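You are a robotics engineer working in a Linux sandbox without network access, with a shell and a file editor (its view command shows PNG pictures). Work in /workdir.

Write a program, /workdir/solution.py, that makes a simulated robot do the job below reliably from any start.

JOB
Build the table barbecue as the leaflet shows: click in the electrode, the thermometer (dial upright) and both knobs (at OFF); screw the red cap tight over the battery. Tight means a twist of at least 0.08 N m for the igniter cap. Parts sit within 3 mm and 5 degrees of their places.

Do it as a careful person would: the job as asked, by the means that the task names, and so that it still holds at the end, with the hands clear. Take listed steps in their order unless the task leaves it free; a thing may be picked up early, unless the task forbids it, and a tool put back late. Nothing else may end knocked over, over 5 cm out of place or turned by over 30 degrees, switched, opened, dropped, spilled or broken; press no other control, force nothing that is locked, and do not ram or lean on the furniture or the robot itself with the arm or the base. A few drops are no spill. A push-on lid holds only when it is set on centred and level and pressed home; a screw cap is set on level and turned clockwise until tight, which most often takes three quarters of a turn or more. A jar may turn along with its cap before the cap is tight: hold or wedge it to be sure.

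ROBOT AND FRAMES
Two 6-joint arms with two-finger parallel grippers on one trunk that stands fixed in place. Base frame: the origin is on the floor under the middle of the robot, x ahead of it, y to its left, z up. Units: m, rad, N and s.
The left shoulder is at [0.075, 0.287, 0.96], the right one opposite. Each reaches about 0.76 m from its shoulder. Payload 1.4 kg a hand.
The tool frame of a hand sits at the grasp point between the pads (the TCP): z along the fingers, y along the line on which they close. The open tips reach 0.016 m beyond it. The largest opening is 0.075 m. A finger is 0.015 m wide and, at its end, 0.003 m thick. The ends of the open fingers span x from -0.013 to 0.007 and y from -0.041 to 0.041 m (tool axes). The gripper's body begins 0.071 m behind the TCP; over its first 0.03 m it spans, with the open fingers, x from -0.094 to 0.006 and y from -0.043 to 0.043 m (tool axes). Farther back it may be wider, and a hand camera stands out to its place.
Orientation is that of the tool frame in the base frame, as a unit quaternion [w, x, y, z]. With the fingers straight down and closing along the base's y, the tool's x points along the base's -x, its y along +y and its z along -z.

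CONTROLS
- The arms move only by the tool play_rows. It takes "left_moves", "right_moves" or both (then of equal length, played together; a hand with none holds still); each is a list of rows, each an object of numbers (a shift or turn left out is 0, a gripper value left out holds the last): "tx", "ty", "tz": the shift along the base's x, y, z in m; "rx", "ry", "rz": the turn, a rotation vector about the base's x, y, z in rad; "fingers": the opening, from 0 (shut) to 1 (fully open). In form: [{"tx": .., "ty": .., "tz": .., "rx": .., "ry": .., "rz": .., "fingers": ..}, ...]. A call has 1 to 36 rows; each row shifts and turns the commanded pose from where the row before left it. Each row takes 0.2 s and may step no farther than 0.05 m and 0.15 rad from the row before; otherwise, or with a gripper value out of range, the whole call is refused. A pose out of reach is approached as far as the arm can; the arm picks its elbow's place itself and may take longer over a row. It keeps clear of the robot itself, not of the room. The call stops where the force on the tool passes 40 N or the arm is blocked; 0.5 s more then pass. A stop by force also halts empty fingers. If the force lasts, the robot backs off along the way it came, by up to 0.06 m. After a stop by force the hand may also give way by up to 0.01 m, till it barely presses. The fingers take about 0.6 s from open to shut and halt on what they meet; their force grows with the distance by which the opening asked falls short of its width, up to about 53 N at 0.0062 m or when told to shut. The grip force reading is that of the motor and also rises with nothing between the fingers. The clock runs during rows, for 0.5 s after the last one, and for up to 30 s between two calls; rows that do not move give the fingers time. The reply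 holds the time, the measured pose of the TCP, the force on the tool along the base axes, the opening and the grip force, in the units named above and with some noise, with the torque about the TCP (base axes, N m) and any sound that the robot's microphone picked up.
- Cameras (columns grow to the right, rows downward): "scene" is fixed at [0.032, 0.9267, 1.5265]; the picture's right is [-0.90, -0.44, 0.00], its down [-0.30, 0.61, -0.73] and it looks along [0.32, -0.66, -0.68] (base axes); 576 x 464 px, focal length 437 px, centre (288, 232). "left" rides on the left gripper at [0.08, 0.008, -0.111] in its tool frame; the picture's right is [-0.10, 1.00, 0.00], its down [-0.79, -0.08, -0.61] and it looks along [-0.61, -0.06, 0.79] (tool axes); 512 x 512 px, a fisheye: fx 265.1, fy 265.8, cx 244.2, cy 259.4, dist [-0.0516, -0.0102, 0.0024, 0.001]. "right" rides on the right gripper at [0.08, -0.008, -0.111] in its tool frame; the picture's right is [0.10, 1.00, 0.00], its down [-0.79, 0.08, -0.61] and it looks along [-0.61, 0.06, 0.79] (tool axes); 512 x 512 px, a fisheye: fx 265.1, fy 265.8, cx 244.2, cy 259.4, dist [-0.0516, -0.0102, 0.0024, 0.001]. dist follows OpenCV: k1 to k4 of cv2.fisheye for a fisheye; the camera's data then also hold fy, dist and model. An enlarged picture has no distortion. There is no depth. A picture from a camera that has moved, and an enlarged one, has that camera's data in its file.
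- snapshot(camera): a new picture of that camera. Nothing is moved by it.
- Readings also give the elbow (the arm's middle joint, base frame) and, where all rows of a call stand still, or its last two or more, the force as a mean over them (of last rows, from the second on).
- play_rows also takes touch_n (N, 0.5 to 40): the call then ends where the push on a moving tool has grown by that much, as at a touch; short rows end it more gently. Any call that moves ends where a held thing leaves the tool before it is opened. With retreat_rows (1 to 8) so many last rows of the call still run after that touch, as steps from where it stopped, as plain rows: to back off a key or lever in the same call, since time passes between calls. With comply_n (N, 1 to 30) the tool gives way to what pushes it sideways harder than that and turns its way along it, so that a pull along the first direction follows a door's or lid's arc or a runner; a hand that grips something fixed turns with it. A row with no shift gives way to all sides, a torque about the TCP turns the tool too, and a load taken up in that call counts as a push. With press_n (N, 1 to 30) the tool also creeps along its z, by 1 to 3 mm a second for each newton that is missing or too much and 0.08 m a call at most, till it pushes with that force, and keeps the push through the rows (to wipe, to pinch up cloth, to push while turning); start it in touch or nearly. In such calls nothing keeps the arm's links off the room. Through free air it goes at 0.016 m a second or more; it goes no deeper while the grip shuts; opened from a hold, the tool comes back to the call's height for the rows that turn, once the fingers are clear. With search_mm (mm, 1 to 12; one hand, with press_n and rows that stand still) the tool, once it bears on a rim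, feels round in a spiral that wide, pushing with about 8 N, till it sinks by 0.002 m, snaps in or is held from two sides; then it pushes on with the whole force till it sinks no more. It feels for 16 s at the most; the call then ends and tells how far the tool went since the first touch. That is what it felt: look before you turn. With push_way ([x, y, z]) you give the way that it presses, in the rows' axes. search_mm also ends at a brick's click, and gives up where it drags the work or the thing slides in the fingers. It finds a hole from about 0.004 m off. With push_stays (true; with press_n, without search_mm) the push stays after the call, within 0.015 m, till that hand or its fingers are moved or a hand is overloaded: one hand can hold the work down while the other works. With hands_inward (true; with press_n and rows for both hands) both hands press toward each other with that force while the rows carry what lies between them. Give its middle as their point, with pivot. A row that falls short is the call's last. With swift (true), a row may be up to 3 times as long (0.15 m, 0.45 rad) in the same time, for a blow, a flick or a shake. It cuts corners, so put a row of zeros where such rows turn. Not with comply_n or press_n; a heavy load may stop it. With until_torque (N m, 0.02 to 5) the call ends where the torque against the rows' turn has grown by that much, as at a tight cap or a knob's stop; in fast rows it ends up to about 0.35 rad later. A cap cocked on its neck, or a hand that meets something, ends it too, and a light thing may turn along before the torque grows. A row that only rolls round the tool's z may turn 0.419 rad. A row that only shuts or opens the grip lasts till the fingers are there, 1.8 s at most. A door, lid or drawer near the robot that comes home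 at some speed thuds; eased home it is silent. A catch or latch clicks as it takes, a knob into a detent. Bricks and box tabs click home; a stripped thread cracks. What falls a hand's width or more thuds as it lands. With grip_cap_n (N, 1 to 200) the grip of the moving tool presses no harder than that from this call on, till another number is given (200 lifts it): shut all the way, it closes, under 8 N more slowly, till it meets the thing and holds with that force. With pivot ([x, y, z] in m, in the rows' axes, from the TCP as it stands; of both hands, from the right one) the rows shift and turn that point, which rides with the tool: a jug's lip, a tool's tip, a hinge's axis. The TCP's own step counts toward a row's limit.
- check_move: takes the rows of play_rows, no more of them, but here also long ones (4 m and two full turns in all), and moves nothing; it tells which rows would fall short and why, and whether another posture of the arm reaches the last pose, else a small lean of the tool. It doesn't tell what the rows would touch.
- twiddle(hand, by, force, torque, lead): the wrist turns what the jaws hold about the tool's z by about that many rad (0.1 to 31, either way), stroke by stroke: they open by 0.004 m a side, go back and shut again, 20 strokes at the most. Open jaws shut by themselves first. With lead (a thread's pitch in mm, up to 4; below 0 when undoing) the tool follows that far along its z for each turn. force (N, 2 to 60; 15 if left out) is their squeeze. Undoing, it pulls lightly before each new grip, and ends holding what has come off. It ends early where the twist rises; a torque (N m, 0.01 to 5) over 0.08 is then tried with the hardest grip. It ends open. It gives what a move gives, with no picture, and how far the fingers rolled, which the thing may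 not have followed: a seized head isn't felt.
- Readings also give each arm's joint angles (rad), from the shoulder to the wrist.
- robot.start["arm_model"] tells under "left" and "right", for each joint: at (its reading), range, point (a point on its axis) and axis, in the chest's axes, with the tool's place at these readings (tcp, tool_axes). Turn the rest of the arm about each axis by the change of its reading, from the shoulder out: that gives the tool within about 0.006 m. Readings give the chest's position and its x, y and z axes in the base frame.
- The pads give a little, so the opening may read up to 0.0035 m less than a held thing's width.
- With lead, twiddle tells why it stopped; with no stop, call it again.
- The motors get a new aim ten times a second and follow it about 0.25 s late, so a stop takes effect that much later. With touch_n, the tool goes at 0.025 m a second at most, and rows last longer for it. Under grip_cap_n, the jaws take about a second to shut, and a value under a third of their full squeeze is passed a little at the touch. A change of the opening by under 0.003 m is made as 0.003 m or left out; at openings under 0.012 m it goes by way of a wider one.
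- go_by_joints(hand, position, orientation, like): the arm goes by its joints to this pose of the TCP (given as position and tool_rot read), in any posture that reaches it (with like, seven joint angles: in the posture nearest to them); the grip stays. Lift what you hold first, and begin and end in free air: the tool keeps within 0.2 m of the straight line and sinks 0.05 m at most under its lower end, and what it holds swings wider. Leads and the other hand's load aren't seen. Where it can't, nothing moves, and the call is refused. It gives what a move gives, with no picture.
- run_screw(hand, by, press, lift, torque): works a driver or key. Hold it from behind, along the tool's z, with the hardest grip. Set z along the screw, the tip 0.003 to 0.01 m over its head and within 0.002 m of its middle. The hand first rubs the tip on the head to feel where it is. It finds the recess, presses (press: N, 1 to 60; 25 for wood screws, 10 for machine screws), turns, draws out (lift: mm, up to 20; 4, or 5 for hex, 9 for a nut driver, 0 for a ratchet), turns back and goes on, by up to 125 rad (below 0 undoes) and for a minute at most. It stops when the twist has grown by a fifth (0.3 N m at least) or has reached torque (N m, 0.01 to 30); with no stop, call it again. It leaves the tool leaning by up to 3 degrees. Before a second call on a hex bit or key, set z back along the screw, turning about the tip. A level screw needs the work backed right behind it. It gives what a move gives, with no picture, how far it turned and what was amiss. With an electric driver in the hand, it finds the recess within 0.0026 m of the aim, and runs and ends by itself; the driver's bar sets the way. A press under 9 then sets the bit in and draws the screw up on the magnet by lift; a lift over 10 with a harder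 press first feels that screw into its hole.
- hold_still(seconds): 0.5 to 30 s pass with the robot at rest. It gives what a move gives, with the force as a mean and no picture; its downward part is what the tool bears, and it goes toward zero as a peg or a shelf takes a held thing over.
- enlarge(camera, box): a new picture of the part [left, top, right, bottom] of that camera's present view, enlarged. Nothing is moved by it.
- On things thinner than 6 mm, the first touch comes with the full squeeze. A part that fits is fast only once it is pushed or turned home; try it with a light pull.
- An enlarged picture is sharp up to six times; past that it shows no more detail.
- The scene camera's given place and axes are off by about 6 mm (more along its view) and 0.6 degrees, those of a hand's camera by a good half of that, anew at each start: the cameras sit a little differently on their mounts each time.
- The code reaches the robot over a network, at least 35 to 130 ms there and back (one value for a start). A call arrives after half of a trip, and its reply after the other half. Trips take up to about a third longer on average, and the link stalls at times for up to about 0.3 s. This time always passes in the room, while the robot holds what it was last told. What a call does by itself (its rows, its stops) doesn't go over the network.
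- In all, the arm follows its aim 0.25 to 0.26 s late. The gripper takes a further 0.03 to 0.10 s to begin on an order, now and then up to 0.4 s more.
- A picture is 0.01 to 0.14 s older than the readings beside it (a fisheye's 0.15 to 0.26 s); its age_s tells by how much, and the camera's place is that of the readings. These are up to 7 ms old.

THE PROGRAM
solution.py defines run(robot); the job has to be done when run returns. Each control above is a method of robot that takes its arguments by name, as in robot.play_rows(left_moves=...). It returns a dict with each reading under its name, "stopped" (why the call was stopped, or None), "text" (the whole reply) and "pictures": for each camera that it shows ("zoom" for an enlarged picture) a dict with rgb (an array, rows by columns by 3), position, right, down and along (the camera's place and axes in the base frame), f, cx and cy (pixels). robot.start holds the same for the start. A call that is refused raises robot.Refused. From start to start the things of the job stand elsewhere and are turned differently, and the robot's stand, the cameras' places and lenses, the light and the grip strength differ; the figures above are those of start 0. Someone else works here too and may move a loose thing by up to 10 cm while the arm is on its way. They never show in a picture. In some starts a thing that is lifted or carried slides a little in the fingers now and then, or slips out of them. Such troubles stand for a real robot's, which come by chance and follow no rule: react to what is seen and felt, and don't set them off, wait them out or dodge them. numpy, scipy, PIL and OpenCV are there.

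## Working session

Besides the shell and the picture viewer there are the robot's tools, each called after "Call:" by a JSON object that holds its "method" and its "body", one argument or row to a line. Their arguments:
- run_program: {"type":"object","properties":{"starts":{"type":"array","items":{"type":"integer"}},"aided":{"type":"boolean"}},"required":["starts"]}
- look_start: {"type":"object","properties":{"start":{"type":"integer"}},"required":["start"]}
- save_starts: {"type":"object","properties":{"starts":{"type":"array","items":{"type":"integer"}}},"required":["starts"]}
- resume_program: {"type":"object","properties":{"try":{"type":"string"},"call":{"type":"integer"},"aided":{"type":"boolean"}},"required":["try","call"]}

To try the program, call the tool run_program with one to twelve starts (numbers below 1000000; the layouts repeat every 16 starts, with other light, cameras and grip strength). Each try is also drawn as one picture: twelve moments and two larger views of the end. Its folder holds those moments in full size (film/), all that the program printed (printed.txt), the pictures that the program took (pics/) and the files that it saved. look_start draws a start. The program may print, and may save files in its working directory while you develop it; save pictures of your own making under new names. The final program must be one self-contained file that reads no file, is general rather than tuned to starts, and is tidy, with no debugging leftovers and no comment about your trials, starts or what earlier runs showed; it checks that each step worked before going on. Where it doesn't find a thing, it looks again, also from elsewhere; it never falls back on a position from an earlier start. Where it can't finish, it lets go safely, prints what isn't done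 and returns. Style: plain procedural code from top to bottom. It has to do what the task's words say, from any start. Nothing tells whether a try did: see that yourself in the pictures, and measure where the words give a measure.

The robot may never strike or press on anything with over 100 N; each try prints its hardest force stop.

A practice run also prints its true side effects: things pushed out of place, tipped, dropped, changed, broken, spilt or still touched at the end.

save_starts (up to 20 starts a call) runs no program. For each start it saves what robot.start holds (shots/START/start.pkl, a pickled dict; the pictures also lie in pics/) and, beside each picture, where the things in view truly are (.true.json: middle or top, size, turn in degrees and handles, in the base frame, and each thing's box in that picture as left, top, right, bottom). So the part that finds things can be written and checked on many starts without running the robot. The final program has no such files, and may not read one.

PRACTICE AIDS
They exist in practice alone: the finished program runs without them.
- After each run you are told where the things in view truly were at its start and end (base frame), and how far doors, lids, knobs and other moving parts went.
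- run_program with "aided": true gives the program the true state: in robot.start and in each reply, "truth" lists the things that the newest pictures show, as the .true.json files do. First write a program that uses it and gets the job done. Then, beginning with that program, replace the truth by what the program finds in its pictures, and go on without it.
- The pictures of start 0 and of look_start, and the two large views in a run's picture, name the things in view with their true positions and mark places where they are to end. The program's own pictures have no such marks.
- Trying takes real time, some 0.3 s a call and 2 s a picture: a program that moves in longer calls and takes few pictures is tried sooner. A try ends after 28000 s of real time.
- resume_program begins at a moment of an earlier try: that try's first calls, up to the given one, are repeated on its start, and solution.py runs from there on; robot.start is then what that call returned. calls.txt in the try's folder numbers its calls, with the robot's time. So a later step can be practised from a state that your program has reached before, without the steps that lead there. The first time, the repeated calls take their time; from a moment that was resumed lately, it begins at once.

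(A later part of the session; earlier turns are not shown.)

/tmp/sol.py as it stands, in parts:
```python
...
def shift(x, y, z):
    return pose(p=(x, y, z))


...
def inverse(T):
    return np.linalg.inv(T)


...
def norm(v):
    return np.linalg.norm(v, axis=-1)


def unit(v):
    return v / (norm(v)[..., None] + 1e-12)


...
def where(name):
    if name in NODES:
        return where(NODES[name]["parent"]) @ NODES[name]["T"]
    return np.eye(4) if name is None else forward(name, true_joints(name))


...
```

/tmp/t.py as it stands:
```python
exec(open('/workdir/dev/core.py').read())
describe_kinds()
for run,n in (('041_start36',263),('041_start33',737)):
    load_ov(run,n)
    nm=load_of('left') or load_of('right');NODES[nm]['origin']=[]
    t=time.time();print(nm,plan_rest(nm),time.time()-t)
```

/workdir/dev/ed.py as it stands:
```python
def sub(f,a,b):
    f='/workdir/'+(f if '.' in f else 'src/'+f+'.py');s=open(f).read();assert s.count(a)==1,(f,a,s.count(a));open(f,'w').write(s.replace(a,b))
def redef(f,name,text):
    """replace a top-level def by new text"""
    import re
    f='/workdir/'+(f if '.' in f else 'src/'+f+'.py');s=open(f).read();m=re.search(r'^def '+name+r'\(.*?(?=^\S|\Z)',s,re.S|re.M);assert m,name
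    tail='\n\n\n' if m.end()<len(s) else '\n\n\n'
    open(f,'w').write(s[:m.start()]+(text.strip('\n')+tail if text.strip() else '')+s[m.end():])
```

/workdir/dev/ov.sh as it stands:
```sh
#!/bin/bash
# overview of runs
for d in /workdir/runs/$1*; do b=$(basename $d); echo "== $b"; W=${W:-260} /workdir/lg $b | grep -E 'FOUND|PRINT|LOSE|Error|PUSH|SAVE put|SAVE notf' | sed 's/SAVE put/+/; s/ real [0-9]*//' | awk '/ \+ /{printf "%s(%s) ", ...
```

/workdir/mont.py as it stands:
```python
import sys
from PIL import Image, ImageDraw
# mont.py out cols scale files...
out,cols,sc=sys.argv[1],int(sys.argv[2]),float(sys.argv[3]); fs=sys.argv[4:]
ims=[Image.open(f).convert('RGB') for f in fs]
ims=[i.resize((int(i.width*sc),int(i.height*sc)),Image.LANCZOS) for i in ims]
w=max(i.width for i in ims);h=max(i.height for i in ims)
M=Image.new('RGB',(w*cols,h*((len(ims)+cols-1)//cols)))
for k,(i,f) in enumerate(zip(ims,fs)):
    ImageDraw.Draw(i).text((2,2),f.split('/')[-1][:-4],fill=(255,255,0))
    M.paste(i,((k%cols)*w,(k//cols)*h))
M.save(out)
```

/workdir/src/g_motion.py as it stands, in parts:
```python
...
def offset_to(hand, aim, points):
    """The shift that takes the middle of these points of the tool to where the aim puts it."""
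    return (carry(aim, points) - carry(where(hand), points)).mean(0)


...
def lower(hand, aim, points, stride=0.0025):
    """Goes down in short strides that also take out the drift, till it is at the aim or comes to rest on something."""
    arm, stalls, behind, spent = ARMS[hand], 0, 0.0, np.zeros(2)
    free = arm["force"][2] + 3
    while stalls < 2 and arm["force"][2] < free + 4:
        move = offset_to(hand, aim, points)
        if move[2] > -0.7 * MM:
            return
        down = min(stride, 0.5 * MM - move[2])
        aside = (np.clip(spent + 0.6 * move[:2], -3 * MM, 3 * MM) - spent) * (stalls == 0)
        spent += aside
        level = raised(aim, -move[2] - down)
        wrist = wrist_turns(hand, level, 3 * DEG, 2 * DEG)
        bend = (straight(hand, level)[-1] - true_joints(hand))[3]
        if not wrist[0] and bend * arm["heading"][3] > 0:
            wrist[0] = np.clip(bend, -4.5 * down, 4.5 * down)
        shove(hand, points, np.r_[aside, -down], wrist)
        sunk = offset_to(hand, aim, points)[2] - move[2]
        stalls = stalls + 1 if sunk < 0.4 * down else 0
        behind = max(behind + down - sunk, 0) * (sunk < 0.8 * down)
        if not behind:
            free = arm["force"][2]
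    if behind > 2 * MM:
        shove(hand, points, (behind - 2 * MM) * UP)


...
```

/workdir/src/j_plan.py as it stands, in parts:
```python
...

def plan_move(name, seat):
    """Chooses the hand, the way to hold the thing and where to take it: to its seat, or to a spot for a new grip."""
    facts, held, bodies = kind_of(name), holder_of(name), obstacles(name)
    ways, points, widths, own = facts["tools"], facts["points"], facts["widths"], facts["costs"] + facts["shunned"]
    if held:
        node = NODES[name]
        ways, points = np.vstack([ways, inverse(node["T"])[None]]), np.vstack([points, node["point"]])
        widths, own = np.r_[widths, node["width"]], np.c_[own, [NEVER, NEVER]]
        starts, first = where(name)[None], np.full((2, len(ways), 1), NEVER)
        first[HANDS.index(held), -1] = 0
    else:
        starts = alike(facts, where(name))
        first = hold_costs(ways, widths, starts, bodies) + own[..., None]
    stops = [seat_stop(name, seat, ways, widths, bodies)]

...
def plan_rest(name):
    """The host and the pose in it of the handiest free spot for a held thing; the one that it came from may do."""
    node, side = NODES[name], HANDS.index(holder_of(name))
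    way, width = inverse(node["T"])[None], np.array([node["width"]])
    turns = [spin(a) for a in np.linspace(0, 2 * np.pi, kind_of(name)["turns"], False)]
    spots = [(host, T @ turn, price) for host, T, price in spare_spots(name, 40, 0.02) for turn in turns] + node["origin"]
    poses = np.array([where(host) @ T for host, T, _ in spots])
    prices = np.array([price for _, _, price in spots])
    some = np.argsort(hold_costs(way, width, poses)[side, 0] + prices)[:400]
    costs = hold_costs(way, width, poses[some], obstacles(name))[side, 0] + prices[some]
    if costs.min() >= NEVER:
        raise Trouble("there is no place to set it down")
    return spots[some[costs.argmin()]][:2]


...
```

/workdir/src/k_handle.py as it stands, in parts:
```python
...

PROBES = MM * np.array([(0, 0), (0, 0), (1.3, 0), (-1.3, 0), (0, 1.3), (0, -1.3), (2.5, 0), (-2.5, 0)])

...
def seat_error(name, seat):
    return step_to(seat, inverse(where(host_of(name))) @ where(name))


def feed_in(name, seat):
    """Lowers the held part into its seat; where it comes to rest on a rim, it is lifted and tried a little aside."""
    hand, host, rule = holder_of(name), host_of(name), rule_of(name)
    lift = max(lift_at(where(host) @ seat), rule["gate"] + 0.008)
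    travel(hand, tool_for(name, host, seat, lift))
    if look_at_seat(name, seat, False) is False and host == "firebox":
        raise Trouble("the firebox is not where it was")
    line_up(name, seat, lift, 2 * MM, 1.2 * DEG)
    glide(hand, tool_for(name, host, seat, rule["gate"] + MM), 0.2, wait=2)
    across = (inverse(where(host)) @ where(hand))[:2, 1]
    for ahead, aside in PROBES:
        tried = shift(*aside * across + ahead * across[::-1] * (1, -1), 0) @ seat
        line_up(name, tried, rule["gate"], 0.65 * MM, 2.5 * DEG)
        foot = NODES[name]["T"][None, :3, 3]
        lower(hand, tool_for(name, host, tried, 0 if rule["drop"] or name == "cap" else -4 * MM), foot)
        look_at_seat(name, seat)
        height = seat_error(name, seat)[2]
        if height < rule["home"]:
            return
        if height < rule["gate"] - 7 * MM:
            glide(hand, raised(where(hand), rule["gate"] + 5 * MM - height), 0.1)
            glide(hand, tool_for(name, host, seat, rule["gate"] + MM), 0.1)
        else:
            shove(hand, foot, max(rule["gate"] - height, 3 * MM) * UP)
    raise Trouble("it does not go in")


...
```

```bash
cd /workdir; python - <<'E'
exec(open('/workdir/dev/ed.py').read())
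sub('j_plan','way, width = inverse(node["T"])[None], np.array([node["width"]])','way, width = present_way(name), np.array([node["width"]])')
sub('j_plan','np.vstack([ways, inverse(node["T"])[None]])','np.vstack([ways, present_way(name)])')
sub('j_plan','def plan_move(name, seat):','''def present_way(name):
    """The way in which a thing is held, drawn back a little: it may drop that far when it is let go."""
    return inverse(NODES[name]["T"])[None] @ shift(0, 0, -3 * MM)


def plan_move(name, seat):''')
E
python /tmp/t.py;  W=200 ./lg 041_start33 716 738
```

```text
burner 1 ('table', array([[ 0.5  , -0.866,  0.   ,  0.365],
       [ 0.866,  0.5  ,  0.   ,  0.005],
       [ 0.   ,  0.   ,  1.   ,  0.   ],
       [ 0.   ,  0.   ,  0.   ,  1.   ]])) 0.7940309047698975
tent 3 ('table', array([[ 1.   ,  0.   ,  0.   ,  0.315],
       [ 0.   ,  1.   ,  0.   , -0.07 ],
       [ 0.   ,  0.   ,  1.   ,  0.   ],
       [ 0.   ,  0.   ,  0.   ,  1.   ]])) 0.5068826675415039
 716 947 see tent 3 716 Z True 0.65 166 0.0 -0.5 1.0 |-0.2 0.5 0.2
 716 947 held 0.0 0.0 -1.6 |0.5 -0.6 -0.3
 716 947 friction [0.7 1.7 0.7 4.2 4.2 4.5] [0.6 4.6 0.5 4.4 4.2 4.7]
 716 947 SAVE took tent 3 real 611
 716 947 PUT_IN tent 3 roll 0
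 716 947 TRAVEL left [546. 173. 887.] tilt 14
 720 956 see firebox 720 W True 0.61 626 2.9 -1.4 1.3 |-0.2 -0.5 -0.1
 720 956 see tent 3 720 W True 0.64 165 -0.4 -0.0 0.4 |-0.0 0.3 -0.0
 720 956 SEAT tent 3 believed 0.5 -2.6 58.3 |-0.7 0.2 0.1 true [-0. -2.5 58.] tilt 0 yaw -180
 721 956 see firebox 721 W True 0.62 579 -0.6 0.3 -0.3 |0.1 0.1 0.0
 721 956 see tent 3 721 W True 0.67 162 -0.2 -0.0 0.2 |-0.0 0.2 -0.0
 721 956 SEAT tent 3 believed 0.6 -2.3 58.9 |-0.8 0.1 0.1 true [-0. -2.5 58.] tilt 0 yaw -180
 722 958 > [1.9 0.6 -0.7] w [-1.4 0. -0.] did [2.2 0.6 -1.3] at [-0.1 -0.1 -0.4] F [1.1 -0.6 -1.2] 
 722 958 home_in 1 calls [-2.3 -0.7 0.9] -> [-0.1 -0.1 -0.4] rot [-0.1 0.2 0.2]
 723 958 see firebox 723 W True 0.61 554 -1.4 0.7 -0.5 |0.1 0.2 0.0
 723 958 see tent 3 723 W True 0.68 164 -0.1 0.0 0.1 |0.0 0.1 -0.0
 723 958 SEAT tent 3 believed 0.5 0.7 58.3 |-0.1 -0.2 0.2 true [-0. -1.5 57.] tilt 0 yaw -180
 723 958 home_in 0 calls [0.6 -0.5 0.3] -> [0.6 -0.5 0.3] rot [-0.2 0.1 0.2]
 725 961 see firebox 725 W True 0.67 496 1.5 0.3 1.0 |0.0 -0.3 0.1
 725 961 see tent 3 725 W True 0.65 163 -0.2 -0.0 0.2 |-0.0 -0.0 -0.0
 725 961 SEAT tent 3 believed 0.1 -0.5 29.6 |0.0 -0.2 0.1 true [-0. -1.5 28.] tilt 0 yaw -180
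 725 961 home_in 0 calls [-0.5 -0.2 0.6] -> [-0.5 -0.2 0.6] rot [-0.2 -0. 0.1]
 726 962 > [0.3 0.1 -2.5] w [-0.3 0. -0.] did [-0.8 -0.3 -2.2] at [-1.4 -0.4 31.4] F [4.2 -1.4 1.4] 
 727 964 > [0.8 0.3 -2.5] w [-0.3 0. -0.] did [-0.4 0.3 -1.1] at [-1.7 -0.1 30.2] F [-0.9 -0.2 0.3] 
 728 965 > [1. 0.1 -2.5] w [-0.6 0. 0.] did [2.9 0.2 -1.8] at [1.2 0.1 28.5] F [-4. 0.7 -1.1] 
 729 966 > [-0.7 -0. -2.5] w [-0.4 0. 0.] did [1.1 -0. -0.9] at [2.3 0. 27.5] F [1.4 -1.1 1.9] 
 730 967 > [-0. -0. -2.5] did [-0.6 0. -1.2] at [1.8 0.1 26.3] F [-1.1 -0.3 1.5] 
 731 968 > [-1.1 -0.1 -2.5] did [0.6 0.8 -1.6] at [2.4 0.9 24.7] F [-2.6 0.9 2.1] 
 732 970 > [-1.4 -0.5 -2.5] w [-0.2 0. 0.] did [0.2 -1.3 -5.3] at [2.6 -0.4 19.4] F [2. -0.7 1.8] 
 733 971 > [-1.5 0.2 -2.5] did [-0.4 -0.1 -0.5] at [2.2 -0.5 19.] F [-3.3 0.8 1.4] 
 734 972 > [-0. 0. -2.5] w [-0.2 0. 0.] did [-0.7 -0.3 -2.1] at [1.5 -0.8 16.9] F [-4.5 1.2 1.8] 
 735 973 > [-0.4 0.5 -2.5] w [-0.3 0. 0.] did [1.5 0.2 1.] at [3. -0.6 18.] F [2.7 -0.8 9.1] 
 736 974 > [0. 0. 1.5] did [-1.4 0.8 -0.9] at [1.6 0.2 17.] F [-4.1 0.9 -0.5] 
 736 974 lower 11 calls [-0.5 -0.2 33.6] -> [1.6 0.2 17.] rot [-0.1 -0.1 -0.2]
 737 974 see firebox 737 W True 0.67 395 -1.1 -0.1 -0.8 |0.0 0.2 0.0
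 737 974 see tent 3 737 W True 0.71 120 -1.8 -0.1 0.4 |-0.8 -9.5 -0.2
 737 974 SEAT tent 3 believed -0.2 0.6 14.3 |9.8 -0.8 -0.4 true [-0. 0.5 0.] tilt 10 yaw 179
 738 977 TROUBLE put_in out of reach
 738 977 PRINT tent: out of reach
 738 977 RECOVER tent
 738 977 BACK_OFF left
```

```bash
cd /workdir; python - <<'E'
exec(open('/workdir/dev/ed.py').read())
sub('g_motion','''    """Goes down in short strides that also take out the drift, till it is at the aim or comes to rest on something."""
    arm, stalls, behind, spent = ARMS[hand], 0, 0.0, np.zeros(2)
    free = arm["force"][2] + 3
''','''    """Goes down in short strides that also take out the drift, till it is at the aim or comes to rest on something.

    The wrist, which sticks most, is kept still over the first of them."""
    arm, stalls, behind, spent = ARMS[hand], 0, 0.0, np.zeros(2)
    free, start = arm["force"][2] + 3, offset_to(hand, aim, points)[2]
''')
sub('g_motion','if not wrist[0] and bend * arm["heading"][3] > 0:','if not wrist[0] and bend * arm["heading"][3] > 0 and move[2] > start + 7 * MM:')
sub('k_handle','''    """Lowers the held part into its seat; where it comes to rest on a rim, it is lifted and tried a little aside."""''','''    """Lowers the held part into its seat; where it comes to rest on a rim, it is lifted and tried a little aside,
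    first of all away from the end that the rim has held up."""''')
sub('k_handle','''    across = (inverse(where(host)) @ where(hand))[:2, 1]
    for ahead, aside in PROBES:
        tried = shift(*aside * across + ahead * across[::-1] * (1, -1), 0) @ seat
''','''    across, away = (inverse(where(host)) @ where(hand))[:2, 1], np.zeros(2)
    for ahead, aside in PROBES:
        tried = shift(*away + aside * across + ahead * across[::-1] * (1, -1), 0) @ seat
''')
sub('k_handle','''        height = seat_error(name, seat)[2]
        if height < rule["home"]:
            return
''','''        height, lean = seat_error(name, seat)[2], np.cross(seat_error(name, seat)[3:], UP)[:2]
        if height < rule["home"]:
            return
        away = 0.8 * MM * unit(lean) * (norm(lean) > 4 * DEG)
''')
sub('k_handle','PROBES = MM * np.array([(0, 0), (0, 0), (1.3, 0), (-1.3, 0), (0, 1.3), (0, -1.3), (2.5, 0), (-2.5, 0)])','PROBES = MM * np.array([(0, 0), (0, 0), (0, 1), (0, -1), (1.3, 0), (-1.3, 0), (2.5, 0), (-2.5, 0)])')
E
cp dev/h_full.py solution.py; cat solution.py; python dev/fake.py 12 2>&1 | tail -5
```

```text
exec(open('/workdir/dev/rt.py').read())
def run(robot):
    DEV['quiet']=True;dev_run(robot,whole)
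12  ele:ll cup:l bur:rl bur:rl ten:l ten:rl ten:rl gra:l gra:l kno:l kno:l bat:r cap:ll hoo:l the:l [] robot 570s real 29
```

Call:
{"method": "run_program", "body": {
  "starts": [44,38],
  "aided": true
}}

```text
start 44: the program ran to its end; ended at 1865 s after 1354 calls; force stops 0; side effects: none; picture: runs/042_start44/film.png
truly, at the start (base frame, m): barbecue firebox middle [0.416, 0.261, 0.799], turned -95.0 degrees; foil grease cup middle [0.326, 0.051, 0.751], turned -98.0 degrees; burner tube middle [0.535, -0.154, 0.751], turned -97.0 degrees; burner tube middle [0.482, -0.213, 0.751], turned 86.0 degrees; flame tent middle [0.47, 0.067, 0.751], turned -86.0 degrees; flame tent middle [0.497, -0.021, 0.751], turned -88.0 degrees; flame tent middle [0.49, -0.089, 0.751], turned -90.0 degrees; half grate middle [0.286, 0.632, 0.747], turned -91.0 degrees; half grate middle [0.303, 0.483, 0.747], turned -90.0 degrees; igniter battery middle [0.689, -0.152, 0.765], turned 146.0 degrees; barbecue hood middle [0.495, 0.563, 0.793], turned -90.0 degrees; spark electrode middle [0.353, -0.019, 0.746], turned -79.0 degrees; burner knob middle [0.283, -0.062, 0.752], turned -57.0 degrees; burner knob middle [0.246, -0.144, 0.752], turned -138.0 degrees; igniter cap middle [0.253, 0.156, 0.752], turned 85.0 degrees; hood thermometer middle [0.338, -0.217, 0.758], turned -65.0 degrees
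truly, at the end (base frame, m): barbecue firebox middle [0.416, 0.261, 0.799], turned -95.0 degrees; barbecue hood middle [0.447, 0.259, 0.901], turned -95.0 degrees; burner knob middle [0.331, 0.348, 0.847], turned -106.0 degrees; burner knob middle [0.318, 0.188, 0.847], turned -94.0 degrees; igniter cap middle [0.325, 0.268, 0.847], turned -16.0 degrees; hood thermometer middle [0.409, 0.262, 0.912], turned -96.0 degrees; parts block middle [0.35, -0.132, 0.754], turned -90.0 degrees
cup: it is not where it was
grate: it does not go in
thermometer: the arm fell short
The barbecue is built.

start 38: the program ran to its end; ended at 1898 s after 1387 calls; force stops 4, the hardest at 54 N; side effects: none; picture: runs/042_start38/film.png
truly, at the start (base frame, m): barbecue firebox middle [0.407, 0.254, 0.799], turned -93.0 degrees; foil grease cup middle [0.275, 0.046, 0.751], turned -91.0 degrees; burner tube middle [0.502, -0.158, 0.751], turned -83.0 degrees; burner tube middle [0.477, -0.216, 0.751], turned 89.0 degrees; flame tent middle [0.424, 0.066, 0.751], turned -93.0 degrees; flame tent middle [0.49, -0.011, 0.751], turned -89.0 degrees; flame tent middle [0.419, -0.092, 0.751], turned -84.0 degrees; half grate middle [0.257, 0.632, 0.747], turned -90.0 degrees; half grate middle [0.253, 0.483, 0.747], turned -90.0 degrees; igniter battery middle [0.244, -0.126, 0.765], turned 52.0 degrees; barbecue hood middle [0.445, 0.563, 0.793], turned -90.0 degrees; spark electrode middle [0.298, -0.041, 0.755], turned -88.0 degrees; burner knob middle [0.229, -0.045, 0.752], turned -112.0 degrees; burner knob middle [0.192, -0.163, 0.752], turned -11.0 degrees; igniter cap middle [0.186, -0.22, 0.752], turned 52.0 degrees; hood thermometer middle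 [0.304, -0.203, 0.752], turned -159.0 degrees
truly, at the end (base frame, m): barbecue firebox middle [0.42, 0.288, 0.799], turned -94.0 degrees; barbecue hood middle [0.452, 0.287, 0.901], turned -94.0 degrees; burner knob middle [0.334, 0.374, 0.847], turned -94.0 degrees; burner knob middle [0.323, 0.214, 0.847], turned -93.0 degrees; igniter cap middle [0.329, 0.294, 0.847], turned -112.0 degrees; hood thermometer middle [0.393, 0.252, 0.922], turned -12.0 degrees; parts block middle [0.3, -0.132, 0.754], turned -90.0 degrees
burner: it does not sit right
knob: the fingers missed it
knob: it does not click
cap: it is not where it was
cap: it is not where it was
thermometer: it does not click
thermometer: the fingers missed it
thermometer: it is not where it was
thermometer: it is not to be found
The barbecue is built.
```

```bash
cd /workdir; dev/ov.sh 042
```

```text
== 042_start38
 54 130 FOUND firebox 2/0; hood 3/0; grate 1 5/0; tent 1 1/1; tent 2 2/0; rack nan/nan; burner 1 1/0; cup 1/0; thermometer 3/63; knob 1 1/1; knob 2 1/1; battery 2/0; electrode 1/0; burner 2 1/1; tent 3 1/0; grate 2 2/0; cap 2/0; stand [-1. -6.5] MISSING []
electrode(109) cup(153) 
 231 374 PRINT burner: it does not sit right
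burner(270) burner(349) burner(397) tent(444) tent(486) tent(532) grate(582) grate(628) 
 642 903 PRINT knob: the fingers missed it
 701 974 PRINT knob: it does not click
knob(766) knob(810) battery(865) 
 869 1178 LOSE cap
 869 1178 PRINT cap: it is not where it was
 882 1194 LOSE cap
 882 1194 PRINT cap: it is not where it was
cap(1072) hood(1113) 
1232 1685 PRINT thermometer: it does not click
1320 1774 PRINT thermometer: the fingers missed it
1334 1800 LOSE thermometer
1334 1800 PRINT thermometer: it is not where it was
1381 1885 SAVE notfound
1381 1885 PRINT thermometer: it is not to be found
1387 1898 PRINT The barbecue is built.
== 042_start44
 53 122 FOUND firebox 2/0; hood 6/0; grate 1 6/1; tent 1 3/0; cup 3/0; thermometer 4/4; knob 1 2/0; battery 6/0; electrode 5/180; tent 2 4/1; rack nan/nan; burner 1 5/0; tent 3 3/1; burner 2 5/1; cap 2/0; grate 2 3/1; knob 2 4/0; stand [2.3 -10.4] MISSING []
electrode(165) 
 169 278 LOSE cup
 169 278 PRINT cup: it is not where it was
cup(220) burner(352) burner(431) tent(484) tent(566) tent(614) 
 744 1040 PRINT grate: it does not go in
grate(776) grate(820) knob(867) knob(916) battery(995) cap(1185) hood(1239) 
1242 1728 PRINT thermometer: the arm fell short
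thermometer(1349) 
1354 1865 PRINT The barbecue is built.
```

View /workdir/runs/042_start44/film.png

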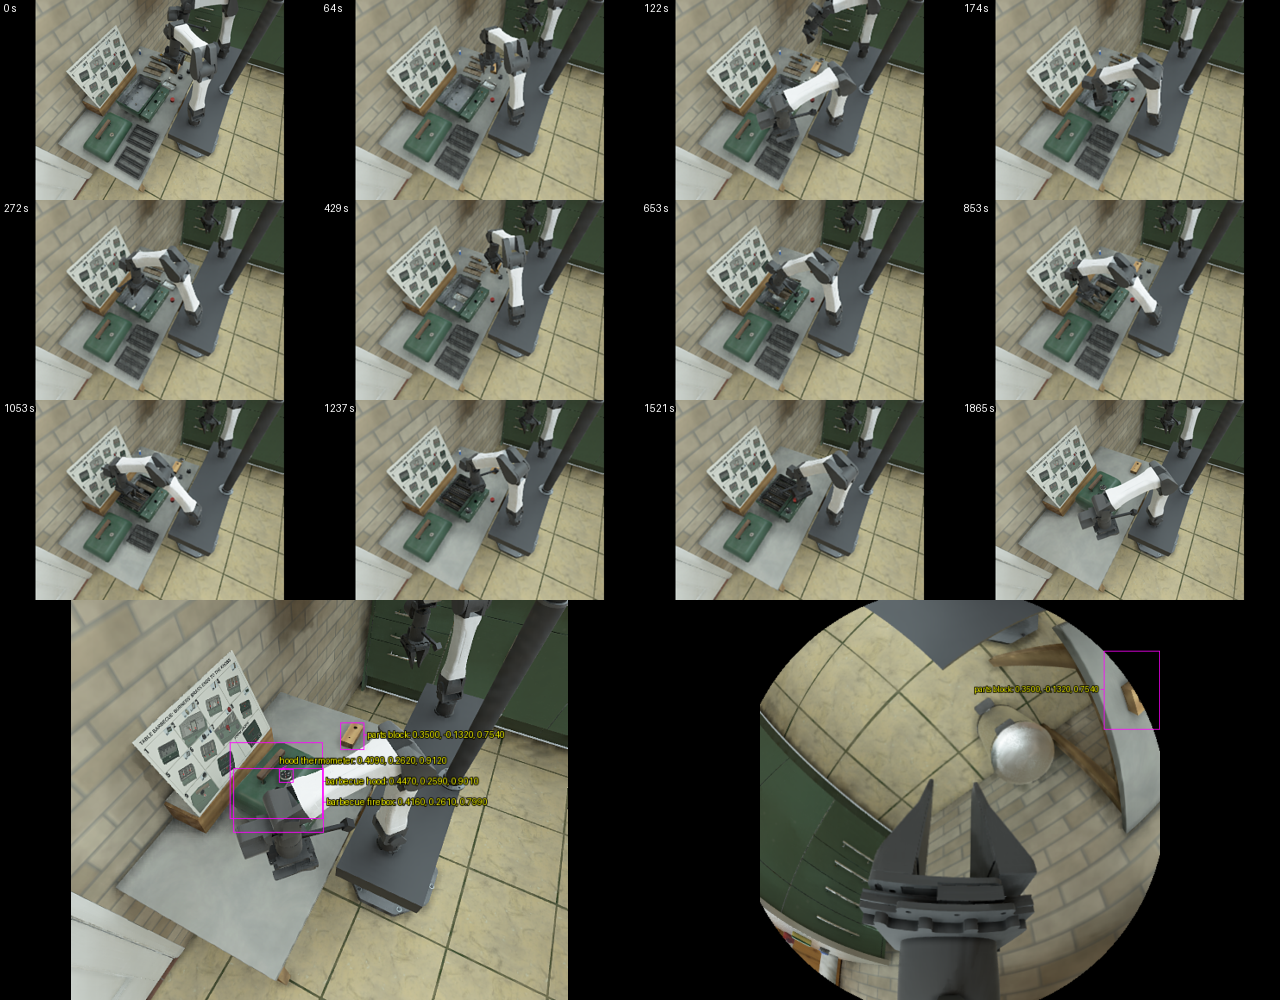

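```bash
cd /workdir; grep -h "SAVE" runs/042_start44/log.txt | tail -2; W=190 ./lg 042_start44 820 916 | grep -v '^[0-9 ]*> ' | grep -v 'see firebox' | head -120
```

```text
1268  1762  SAVE took thermometer real 1351
1349  1855  SAVE put thermometer real 1456
 820 1143 see grate 2 820 Z True 0.46 760 -0.2 0.1 -0.1 |0.0 0.0 0.0
 820 1143 see grate 1 819 W True 0.63 756 -0.1 -0.0 -0.5 |-0.3 0.0 0.1
 820 1143 see grate 2 819 W True 0.50 792 -0.0 -0.0 0.0 |0.1 0.0 0.0
 820 1143 SEAT grate 2 believed 0.4 -0.6 -0.1 |-1.1 0.0 -179.8 true [0.7 -0.8 0.5] tilt 0 yaw 1
 820 1143 friction [1.3 3.6 0.9 3.5 2.7 4.8] [0.9 3.2 0.3 5. 4.2 4.8]
 820 1143 SAVE put grate 2 real 923
 820 1143 TAKE knob 1 left cost 0.0
 820 1143 TRAVEL left [281. -61. 795.] tilt 0
 824 1155 see knob 1 824 W True 0.71 220 0.7 -3.0 1.4 |-0.5 -0.2 0.1
 825 1155 see knob 1 825 Z True 0.76 285 -0.9 1.4 0.6 |-0.1 0.4 0.1
 825 1155 home_in 0 calls [-1.2 -1.4 -1.5] -> [-1.2 -1.4 -1.5] rot [0.8 0.2 -0.4]
 827 1156 see knob 1 827 Z True 0.79 290 -0.5 -2.0 1.2 |-0.4 0.0 -0.1
 828 1158 home_in 1 calls [1.9 0.6 -1.1] -> [1. -0.1 -0.4] rot [-0.1 -0.5 -0.4]
 832 1163 lower 4 calls [1. -0.1 11.6] -> [-0.5 0.9 -1.2] rot [0.7 0.2 -0.6]
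 836 1167 see knob 1 836 Z True 0.81 245 0.8 -1.6 1.3 |-0.5 0.1 0.5
 836 1167 held -2.1 -0.2 -1.9 |0.4 -1.0 -0.5
 836 1167 friction [1.4 3. 0.8 3.5 2.7 4.8] [0.9 3.2 0.3 5. 4.2 4.8]
 836 1167 SAVE took knob 1 real 933
 836 1167 FIND_MARKS knob 1
 837 1167 see knob 1 837 Z True 0.81 245 -0.0 0.0 0.1 |0.0 0.0 -0.0
 837 1167 see knob 1 837 Z True 0.67 247 -0.0 0.0 0.1 |-0.0 -0.0 -2.6
 837 1167 PUT_IN knob 1 roll 0
 837 1167 TRAVEL left [332. 350. 889.] tilt 1
 841 1175 see knob 1 841 W True 0.57 206 -0.2 -0.2 -0.5 |-0.0 0.0 -0.2
 841 1175 SEAT knob 1 believed 3.7 -0.5 31.4 |-0.6 -0.5 -0.1 true [4.4 -0.4 31.5] tilt 0 yaw -12
 843 1175 see knob 1 843 Z True 0.62 247 0.0 0.0 0.1 |0.0 0.0 -0.4
 843 1175 SEAT knob 1 believed 3.6 -0.0 31.7 |-0.5 -0.5 -0.4 true [4.4 -0.4 31.5] tilt 0 yaw -12
 845 1178 home_in 2 calls [-0.3 -3.7 1.7] -> [1.6 -0.1 1.2] rot [-0.4 0.4 0.3]
 846 1178 see knob 1 846 W True 0.59 212 -0.1 -0.2 -0.3 |-0.0 0.0 -0.3
 846 1178 SEAT knob 1 believed -0.1 1.5 30.8 |-0.4 -0.5 0.1 true [0.4 0.3 31.5] tilt 0 yaw -11
 846 1178 home_in 0 calls [1.5 -0.1 0.8] -> [1.5 -0.1 0.8] rot [-0.5 0.4 0.1]
 849 1180 see knob 1 849 Z True 0.59 245 0.0 0.0 0.1 |0.0 -0.0 0.0
 849 1180 SEAT knob 1 believed 1.1 -1.9 17.9 |-0.5 -0.3 -0.0 true [1.6 -2.6 18.5] tilt 0 yaw -11
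 850 1183 home_in 1 calls [-1.9 -1. 0.4] -> [-0.5 0.1 -0.2] rot [-0. 0.4 -0.]
 851 1183 see knob 1 851 W True 0.56 209 -0.1 -0.2 -0.4 |-0.0 0.0 -0.1
 851 1183 SEAT knob 1 believed 0.2 -0.6 16.8 |-0.4 -0.1 -0.0 true [0.5 -1.7 17.5] tilt 0 yaw -11
 851 1183 home_in 0 calls [-0.6 -0.2 -0.7] -> [-0.6 -0.2 -0.7] rot [-0.1 0.4 -0.]
 859 1193 lower 8 calls [-0.6 -0.2 20.8] -> [-0.4 -0.3 3.8] rot [0.1 0.4 -0.1]
 861 1193 see knob 1 861 Z True 0.53 245 0.0 0.1 0.1 |0.0 -0.0 -0.1
 861 1193 SEAT knob 1 believed 0.6 -0.6 -0.3 |-0.5 -0.0 -0.1 true [0.5 -1.7 0.5] tilt 0 yaw -11
 861 1193 PRESS_HOME knob 1
 863 1200 LET_GO knob 1
 867 1205 see knob 1 867 W True 0.58 193 -0.1 0.7 -0.0 |0.4 -0.2 -0.6
 867 1205 SEAT knob 1 believed -0.5 -0.2 -0.1 |0.2 0.3 -0.6 true [0.5 -1.7 -0.5] tilt 0 yaw -11
 867 1205 friction [1.5 2.1 0.8 3.5 2.7 4.8] [0.9 3.2 0.3 5. 4.2 4.8]
 867 1205 SAVE put knob 1 real 971
 867 1205 TAKE knob 2 left cost 0.0
 867 1205 TRAVEL left [243. -145. 795.] tilt 0
 871 1213 see knob 2 871 W True 0.72 223 2.4 -1.2 1.4 |-0.3 -0.2 0.2
 872 1213 see knob 2 872 Z True 0.78 290 -1.6 3.3 0.8 |0.2 0.4 -0.2
 872 1213 home_in 0 calls [-0.3 -0.8 -1.5] -> [-0.3 -0.8 -1.5] rot [0.6 -0.8 -0.7]
 874 1215 see knob 2 874 Z True 0.77 288 -0.3 -3.4 1.2 |-0.5 0.1 0.1
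 877 1218 home_in 3 calls [1.9 1.6 0.] -> [-0.6 0.5 -0.7] rot [-0.3 -0.1 -0.3]
 881 1223 lower 4 calls [-0.6 0.5 11.3] -> [-0.5 2.6 -1.9] rot [0.4 0.3 0.1]
 885 1227 see knob 2 885 Z True 0.78 252 -0.1 -0.2 0.7 |-0.4 0.3 2.4
 885 1227 held -0.1 -0.1 -2.8 |0.4 -0.1 -2.4
 885 1227 friction [1.6 4. 1.2 3.5 2.7 4.8] [0.9 3.2 0.3 5. 4.2 4.8]
 885 1227 SAVE took knob 2 real 981
 885 1227 FIND_MARKS knob 2
 886 1227 see knob 2 886 Z True 0.76 252 -0.2 -0.0 0.3 |-0.0 -0.0 0.1
 886 1227 see knob 2 886 Z True 0.76 252 -0.1 -0.0 0.2 |0.0 -0.0 0.1
 886 1227 PUT_IN knob 2 roll 0
 886 1227 TRAVEL left [317. 187. 888.] tilt 0
 890 1235 see knob 2 890 W True 0.59 223 -0.0 -0.1 0.1 |0.0 -0.0 -0.1
 890 1235 SEAT knob 2 believed 1.6 -2.6 32.2 |-0.1 -0.3 -0.2 true [3.4 -2.6 31.5] tilt 0 yaw 0
 892 1235 see knob 2 892 Z True 0.70 253 -0.1 -0.1 0.2 |0.0 -0.0 -0.1
 892 1235 SEAT knob 2 believed 1.7 -2.2 32.6 |-0.0 -0.3 -0.3 true [3.4 -2.6 31.5] tilt 0 yaw 0
 893 1237 home_in 1 calls [-2.4 -1.6 2.6] -> [0.3 0.2 -0.8] rot [-0.2 0.6 0.]
 894 1237 see knob 2 894 W True 0.61 223 -0.0 -0.1 0.1 |0.0 -0.0 -0.0
 894 1237 SEAT knob 2 believed -0.1 0.7 29.6 |-0.4 -0.2 -0.1 true [1.2 0.2 28.5] tilt 0 yaw 1
 894 1237 home_in 0 calls [0.7 -0. -0.4] -> [0.7 -0. -0.4] rot [-0.2 0.4 -0.1]
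 897 1239 see knob 2 897 Z True 0.70 253 -0.0 -0.0 0.1 |0.0 -0.0 -0.1
 897 1239 SEAT knob 2 believed 0.5 -0.7 18.6 |0.1 -0.2 -0.1 true [1.3 -0.8 17.5] tilt 0 yaw 1
 898 1240 home_in 1 calls [-0.7 -0.5 1.1] -> [-0.1 -0.1 0.4] rot [-0.1 0.1 0.]
 899 1240 see knob 2 899 W True 0.62 224 -0.0 -0.1 0.1 |0.0 -0.0 -0.0
 899 1240 SEAT knob 2 believed 0.3 0.3 18.1 |-0.0 -0.1 -0.0 true [1.3 -0.8 17.5] tilt 0 yaw 1
 899 1240 home_in 0 calls [0.3 -0.4 0.6] -> [0.3 -0.4 0.6] rot [-0.1 0. -0.]
 908 1252 lower 9 calls [0.3 -0.4 22.1] -> [-0.3 0.1 5.4] rot [0.4 1.7 0.2]
 910 1252 see knob 2 910 Z True 0.66 253 -0.0 -0.0 0.1 |0.0 -0.0 -0.0
 910 1252 SEAT knob 2 believed -0.0 0.1 1.7 |-1.6 0.3 0.2 true [1.2 0.2 0.5] tilt 0 yaw 1
 910 1252 PRESS_HOME knob 2
 912 1258 LET_GO knob 2
 916 1262 see knob 2 916 W True 0.62 216 0.2 -0.0 -0.1 |0.8 -0.4 0.1
 916 1262 SEAT knob 2 believed 0.1 0.2 -0.0 |0.4 0.8 0.1 true [1.3 -0.8 -0.5] tilt 0 yaw 1
 916 1262 friction [1.1 4.3 0.5 3.5 2.7 4.8] [0.9 3.2 0.3 5. 4.2 4.8]
 916 1262 SAVE put knob 2 real 1016
 916 1262 TAKE battery right cost 1.3
 916 1262 TRAVEL right [681. -155. 823.] tilt 50
 916 1262 TRAVEL left [220. 480. 970.] tilt 0
```

```bash
cd /workdir; W=150 ./lg 042_start44 630 776 | grep -E 'SEAT|lower|TRAVEL|TROUBLE|RECOVER|TAKE|held' | head -70; W=170 ./lg 042_start44 1239 1244
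```

```text
 630 875 held 0.3 -0.0 0.4 |-0.3 -0.7 0.1
 630 875 TRAVEL left [451. 322. 889.] tilt 1
 634 882 SEAT grate 1 believed 1.6 3.6 33.1 |0.2 -0.3 -0.3 true [1.2 -0.8 31.5] tilt 0 yaw -180
 635 882 SEAT grate 1 believed 0.1 2.2 33.1 |0.1 -0.3 -0.4 true [1. 1.2 31.5] tilt 0 yaw -180
 638 889 SEAT grate 1 believed 0.5 -3.0 34.5 |-0.0 -0.3 0.1 true [0.3 -1.9 34.5] tilt 0 yaw -179
 640 892 SEAT grate 1 believed 0.3 0.0 33.6 |0.1 -0.2 0.3 true [0. 1.1 33.5] tilt 0 yaw -179
 642 895 SEAT grate 1 believed -0.5 -0.8 25.5 |-0.4 -0.2 -0.1 true [0.1 0.1 24.5] tilt 0 yaw -180
 644 897 SEAT grate 1 believed -0.4 -1.2 23.0 |0.1 0.1 -0.2 true [0. 1.1 21.5] tilt 0 yaw -180
 648 902 SEAT grate 1 believed 0.4 -0.2 23.5 |0.2 0.2 -0.3 true [0.9 2.2 22.5] tilt 0 yaw -180
 653 910 lower 5 calls [-0.2 -0.4 27.5] -> [0.9 -0. 24.] rot [0.2 0.1 -0.5]
 654 910 SEAT grate 1 believed 0.2 -2.5 19.5 |0.7 0.2 -0.3 true [0.7 4.2 18.5] tilt 0 yaw -180
 656 913 SEAT grate 1 believed 0.2 -2.8 22.5 |1.0 0.2 -0.4 true [0.7 4.2 20.5] tilt 0 yaw -180
 660 918 SEAT grate 1 believed 0.0 4.4 25.6 |0.3 -0.2 -0.4 true [0.5 7.2 24.5] tilt 0 yaw -180
 664 923 SEAT grate 1 believed 0.1 -0.3 23.9 |-0.2 -0.3 -0.4 true [0.9 2.2 21.5] tilt 0 yaw -180
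 666 926 SEAT grate 1 believed 0.3 -0.4 24.0 |-0.3 -0.3 0.2 true [0.9 2.2 22.5] tilt 0 yaw -179
 669 931 lower 3 calls [-0.4 -0.3 28.] -> [1. 0.1 26.2] rot [-0. 0.6 0.3]
 670 931 SEAT grate 1 believed 0.2 2.4 22.9 |-0.3 -0.1 0.3 true [0.7 5.2 21.5] tilt 0 yaw -179
 672 936 SEAT grate 1 believed 1.2 2.1 22.2 |-0.2 -0.1 0.3 true [1.7 4.2 20.5] tilt 0 yaw -179
 675 942 SEAT grate 1 believed 0.5 -0.4 23.9 |-0.4 -0.1 -0.1 true [0.9 2.1 22.5] tilt 0 yaw -180
 678 947 lower 3 calls [-0.4 -0.5 27.9] -> [0.3 1.6 26.4] rot [-0.1 0.4 0.2]
 679 947 SEAT grate 1 believed -2.4 -2.8 21.5 |-0.4 -0.6 0.1 true [-2.2 2.9 20.5] tilt 0 yaw -179
 681 949 SEAT grate 1 believed -3.2 -0.9 24.0 |-0.1 -0.5 0.0 true [-3. 1. 22.5] tilt 0 yaw -179
 683 954 SEAT grate 1 believed -0.4 0.1 24.7 |-0.0 -0.3 0.2 true [-0.1 2.2 24.5] tilt 0 yaw -179
 687 960 lower 4 calls [0.1 0.3 28.7] -> [-0.1 -0.1 25.9] rot [-0.2 0.7 0.3]
 688 960 SEAT grate 1 believed 1.0 -0.3 22.2 |0.4 -0.0 0.4 true [0.8 3.2 21.5] tilt 0 yaw -179
 690 963 SEAT grate 1 believed 1.1 -1.8 21.8 |0.3 0.1 0.4 true [0.9 0.9 20.5] tilt 0 yaw -179
 692 966 SEAT grate 1 believed 0.1 0.7 25.1 |1.0 0.0 0.3 true [0.6 3.9 23.5] tilt 0 yaw -179
 695 972 SEAT grate 1 believed 0.1 0.6 23.1 |0.6 0.1 -0.1 true [0.6 3.9 22.5] tilt 0 yaw -180
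 699 980 lower 4 calls [0.6 -0.2 27.1] -> [-1.1 0.2 24.5] rot [0. 0.1 -0.2]
 700 980 SEAT grate 1 believed 0.0 -2.3 19.9 |0.7 0.1 -0.1 true [-0.3 4.1 18.5] tilt 0 yaw -180
 702 983 SEAT grate 1 believed 0.0 -0.4 21.4 |1.0 0.3 -0.1 true [-0.3 6.4 19.5] tilt 0 yaw -180
 706 988 SEAT grate 1 believed -0.1 0.5 25.1 |0.7 0.2 -0.1 true [-0.4 7.4 23.5] tilt 0 yaw -180
 710 994 lower 4 calls [0.6 0. 29.1] -> [-0.1 0.5 24.5] rot [0.2 -0. -0.1]
 711 994 SEAT grate 1 believed -0.3 4.4 21.5 |0.4 0.1 -0.1 true [-0.4 6.1 19.5] tilt 0 yaw -180
 713 997 SEAT grate 1 believed -0.3 3.0 22.6 |0.4 0.2 -0.1 true [-0.5 4.6 20.5] tilt 0 yaw -180
 716 1001 SEAT grate 1 believed 0.2 -3.9 24.2 |0.5 -0.0 -0.2 true [-0.3 1.6 23.5] tilt 0 yaw -180
 720 1006 SEAT grate 1 believed 0.1 3.2 25.5 |0.9 0.2 -0.3 true [0.5 4.7 23.5] tilt 0 yaw -180
 723 1010 SEAT grate 1 believed 0.2 -4.2 22.6 |0.4 0.1 -0.3 true [0.7 1.7 22.5] tilt 0 yaw -180
 729 1019 lower 4 calls [0.4 0.3 27.9] -> [0.7 0.3 23.5] rot [0.2 -0.6 -0.5]
 730 1019 SEAT grate 1 believed -0.1 9.9 20.8 |0.3 0.1 -0.4 true [0.3 9.2 18.5] tilt 0 yaw -180
 732 1023 SEAT grate 1 believed 0.4 12.5 21.3 |0.1 0.1 -0.4 true [0.3 11.7 19.5] tilt 0 yaw -180
 735 1026 SEAT grate 1 believed 0.4 1.7 24.4 |-0.6 -0.1 -0.2 true [1.2 1.7 23.5] tilt 0 yaw -180
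 738 1030 SEAT grate 1 believed 0.2 -0.2 23.7 |-0.8 -0.1 -0.2 true [0.4 -0.4 22.5] tilt 0 yaw -180
 742 1037 lower 4 calls [-0.2 -0.2 27.7] -> [-2.1 0.8 22.] rot [0.1 2.2 -0.2]
 743 1037 SEAT grate 1 believed -0.8 -4.3 18.0 |-2.2 -0.1 -0.2 true [-0.5 -4.9 14.5] tilt 0 yaw -180
 744 1040 TROUBLE put_in it does not go in
 744 1040 RECOVER grate
 745 1041 TRAVEL left [425. 249. 986.] tilt 6
 747 1043 TRAVEL left [453. 321. 886.] tilt 3
 749 1046 SEAT grate 1 believed -1.8 4.5 30.1 |0.9 0.2 -0.0 true [-1.3 4. 27.5] tilt 0 yaw -180
 750 1046 SEAT grate 1 believed -1.8 4.7 30.0 |0.8 0.2 -0.0 true [-1.3 4. 27.5] tilt 0 yaw -180
 752 1050 SEAT grate 1 believed -0.9 0.4 32.3 |0.6 0.2 -0.3 true [-0.9 0. 30.5] tilt 0 yaw -180
 754 1053 SEAT grate 1 believed 1.7 -1.4 23.9 |-0.1 -0.4 0.1 true [1.3 -1.8 23.5] tilt 0 yaw -179
 758 1058 SEAT grate 1 believed 0.4 -0.3 25.4 |0.3 -0.5 0.4 true [1.2 -0.8 23.5] tilt 0 yaw -179
 770 1074 lower 12 calls [-0.4 -0.4 29.4] -> [-1.8 0.2 5.2] rot [-0.3 -0. 0.5]
 771 1074 SEAT grate 1 believed -0.1 -1.3 1.4 |0.2 -0.2 0.4 true [0.3 -1.9 0.5] tilt 0 yaw -179
 774 1080 CHECK_SEATED grate 1
 776 1080 SEAT grate 1 believed -0.3 -0.9 -0.1 |-0.9 -0.1 -179.5 true [0.2 -0.9 0.5] tilt 0 yaw 1
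 776 1080 TAKE grate 2 left cost 0.0
 776 1080 TRAVEL left [300. 484. 789.] tilt 10
1239 1718 see hood 1239 W True 0.54 187 0.0 0.0 -0.3 |0.0 0.1 -0.1
1239 1718 see hood 1238 W True 0.55 187 0.1 0.1 -0.1 |-0.0 -0.0 0.0
1239 1718 SEAT hood believed 0.5 1.3 -0.1 |-0.3 -0.0 0.1 true [1.2 1.7 -0.] tilt 0 yaw 0
1239 1718 friction [0.4 2.2 1.4 3.7 3.1 4.8] [1. 4.4 1.2 5. 5. 4.8]
1239 1718 SAVE put hood real 1330
1239 1718 TAKE thermometer left cost 0.5
1239 1718 TRAVEL left [332. -217. 808.] tilt 37
1242 1728 TROUBLE travel the arm fell short
1242 1728 TROUBLE take the arm fell short
1242 1728 PRINT thermometer: the arm fell short
1242 1728 RECOVER thermometer
1242 1728 BACK_OFF left
```

```bash
cd /workdir; W=150 ./lg 042_start44 634 670 | grep -E 'see|> ' | head -60; python mont.py v/a.png 2 1 runs/042_start44/ov/0644.png runs/042_start44/ov/0648.png runs/042_start44/ov/0654.png runs/042_start44/ov/0660.png
```

```text
 634 882 see firebox 634 W True 0.59 446 -3.9 2.8 -2.0 |0.4 0.6 -0.0
 634 882 see grate 1 634 W True 0.49 757 -0.3 -0.0 0.5 |0.1 0.2 -0.0
 635 882 see firebox 635 W True 0.60 419 1.2 -1.5 0.3 |0.0 -0.0 0.1
 635 882 see grate 1 635 W False 0.51 755 0.0 -0.0 0.0 |0.0 0.0 -0.0
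 635 882 see grate 1 635 W True 0.51 756 -0.2 0.0 0.4 |0.0 0.1 0.0
 636 888 > [-1.8 0.3 -0.5] w [0. 0. 0.4] did [0.6 1.2 -0.4] at [2.8 0.9 0.2] F [2.5 0.4 -5.9] 
 637 889 > [-2.4 -0.7 -0.2] did [-3. -0.9 1.3] at [-0.2 -0. 1.5] F [4.2 0.1 -5.5] 
 637 889 home_in 2 calls [2.2 -0.4 0.6] -> [-0.2 -0. 1.5] rot [-0.3 -0.3 0.3]
 638 889 see firebox 638 W True 0.68 422 0.8 0.6 0.2 |0.0 -0.1 0.1
 638 889 see grate 1 638 W True 0.53 769 -2.5 0.1 0.8 |0.0 0.2 -0.1
 639 892 > [2.8 0.3 -1.8] did [2.2 -0.1 -2.] at [-0.8 -0.5 0.] F [-3.7 -0.1 -6.] 
 639 892 home_in 1 calls [-3. -0.3 2.] -> [-0.8 -0.5 0.] rot [-0.2 0.2 0.2]
 640 892 see firebox 640 W True 0.62 408 -2.0 -0.0 -0.6 |-0.0 0.3 -0.1
 640 892 see grate 1 640 W True 0.50 751 -0.5 0.1 0.4 |-0.0 -0.1 0.0
 640 892 home_in 0 calls [-0. -0.4 1.1] -> [-0. -0.4 1.1] rot [-0.2 -0.1 0.3]
 642 895 see firebox 642 W True 0.62 405 -0.3 0.1 0.0 |0.0 0.0 -0.1
 642 895 see grate 1 642 W True 0.52 748 0.1 0.0 0.1 |0.0 0.0 0.0
 643 897 > [0.6 -0.4 -1.2] did [1. -0.2 -2.7] at [0.2 0.3 -1.2] F [0.8 -0.1 -5.] 
 643 897 home_in 1 calls [-0.8 0.5 1.5] -> [0.2 0.3 -1.2] rot [-0.1 0.2 -0.2]
 644 897 see firebox 644 W True 0.62 425 -0.2 -0.1 0.1 |-0.0 0.0 0.0
 644 897 see grate 1 644 W True 0.57 774 -1.5 0.1 0.3 |0.2 -0.3 0.1
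 645 900 > [0.9 -0.4 0.7] did [-0.4 0.1 -0.2] at [-1.5 0.6 -1.2] F [-1.9 0.2 -6.] 
 646 901 > [1.2 -0.5 0.9] did [2.2 -0.2 1.3] at [0.7 0.4 0.2] F [-1.1 -0.2 -5.6] 
 647 902 > [-0.5 -0.3 -0.1] did [-1.1 -0.8 -1.] at [-0.4 -0.3 -0.8] F [-1.7 0.1 -5.7] 
 647 902 home_in 3 calls [-1.2 0.5 -1.] -> [-0.4 -0.3 -0.8] rot [0.2 -0.1 -0.4]
 648 902 see firebox 648 W True 0.61 436 -0.6 0.2 -0.2 |0.0 0.1 -0.0
 648 902 see grate 1 648 W True 0.49 758 -0.2 0.1 0.2 |-0.0 -0.1 0.0
 648 902 home_in 0 calls [-0.2 -0.4 -0.5] -> [-0.2 -0.4 -0.5] rot [0.2 -0.3 -0.3]
 649 905 > [0.1 0.3 -2.5] did [1.5 0.7 -0.6] at [1.2 0.2 26.9] F [-4.3 -0.6 -5.8] 
 650 906 > [-0. -0. -2.5] did [-0.5 0.3 -1.4] at [0.7 0.5 25.5] F [-2.1 0.1 -4.8] 
 651 907 > [-0.4 -0.3 -2.5] did [-0. -0.8 -0.8] at [0.7 -0.3 24.7] F [-3. -0.1 -0.9] 
 652 908 > [-0. 0. -2.5] did [-0.1 -0.3 -0.8] at [0.6 -0.6 23.9] F [-2.9 -0.6 0.] 
 653 910 > [0. 0. 4.4] did [0.3 0.5 0.1] at [0.9 -0. 24.] F [3.5 0.1 -4.2] 
 653 910 lower 5 calls [-0.2 -0.4 27.5] -> [0.9 -0. 24.] rot [0.2 0.1 -0.5]
 654 910 see firebox 654 W True 0.65 428 -0.8 0.4 -0.3 |0.0 0.1 0.0
 654 910 see grate 1 654 W True 0.49 769 -3.9 0.2 -0.7 |-0.1 -0.7 0.2
 655 913 > [0. 0. 4.5] did [-0.2 0.2 2.9] F [2.1 0.4 -6.1] 
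 656 913 see firebox 656 W True 0.67 386 0.1 0.2 0.1 |0.0 -0.0 0.0
 656 913 see grate 1 656 W True 0.48 784 0.0 0.0 0.2 |-0.0 -0.1 -0.0
 657 915 > [2.4 -0. 1.3] w [2.3 0. 0.] did [-1.3 -0.3 2.4] at [-4.1 -0.3 0.9] F [-4.1 -0.3 -5.7] 
 658 916 > [3.9 0.3 -0.8] did [2.7 0.2 -0.2] at [-1.4 -0.1 0.6] F [-0.5 -0.3 -4.8] 
 659 918 > [1. 0.1 -0.5] did [-0.1 0.1 -0.5] at [-1.5 0. 0.2] F [-4.3 -0.3 -5.9] 
 659 918 home_in 3 calls [-2.8 0. -1.5] -> [-1.5 0. 0.2] rot [0.1 0.4 -0.4]
 660 918 see firebox 660 W True 0.67 376 -2.5 0.3 -0.6 |0.0 0.3 -0.1
 660 918 see grate 1 660 W True 0.50 744 4.2 -0.3 0.9 |-0.3 -0.3 -0.0
 661 921 > [-4.1 0.4 -1.6] did [-3.5 1. -2.6] at [0.9 0.5 -1.] F [4. -0.2 -5.2] 
 662 922 > [-0.7 -0.4 0.7] did [-0.1 -0.4 1.] at [0.8 0.2 -0.] F [2.9 0.4 -5.8] 
 663 923 > [-0.6 -0.1 0.] did [-0.9 0.2 0.2] at [-0.1 0.4 0.2] F [4.3 0.4 -5.4] 
 663 923 home_in 3 calls [4.4 -0.4 1.6] -> [-0.1 0.4 0.2] rot [-0.2 0.3 -0.3]
 664 923 see firebox 664 W True 0.62 411 0.4 0.7 0.0 |0.1 -0.1 0.0
 664 923 see grate 1 664 W True 0.48 758 0.0 -0.0 -0.2 |0.0 -0.1 -0.0
 665 926 > [0.2 0.1 0.1] w [0. 0. 0.4] did [-0.1 0.1 0.2] at [-0.4 -0.1 0.1] F [3.8 0.2 -5.8] 
 665 926 home_in 1 calls [-0.3 -0.2 -0.1] -> [-0.4 -0.1 0.1] rot [-0.2 0.3 0.2]
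 666 926 see firebox 666 W True 0.64 411 0.3 0.4 0.0 |0.0 -0.0 0.1
 666 926 see grate 1 666 W True 0.48 752 0.1 0.0 -0.1 |-0.0 -0.0 0.0
 666 926 home_in 0 calls [-0.4 -0.3 -0.] -> [-0.4 -0.3 -0.] rot [-0.3 0.3 0.2]
 667 929 > [0.3 0.2 -2.5] did [1. 0.2 -2.3] at [0.6 -0.2 25.7] F [-3.6 -0.4 -4.9] 
 668 930 > [-0.4 0.1 -2.5] did [0.5 -0.3 0.2] at [1.1 -0.5 25.9] F [0.1 -0.6 -0.3] 
 669 931 > [0. 0. 0.7] did [-0.1 0.6 0.3] at [1. 0.1 26.2] F [-4. -0.5 -5.8] 
 669 931 lower 3 calls [-0.4 -0.3 28.] -> [1. 0.1 26.2] rot [-0. 0.6 0.3]
```

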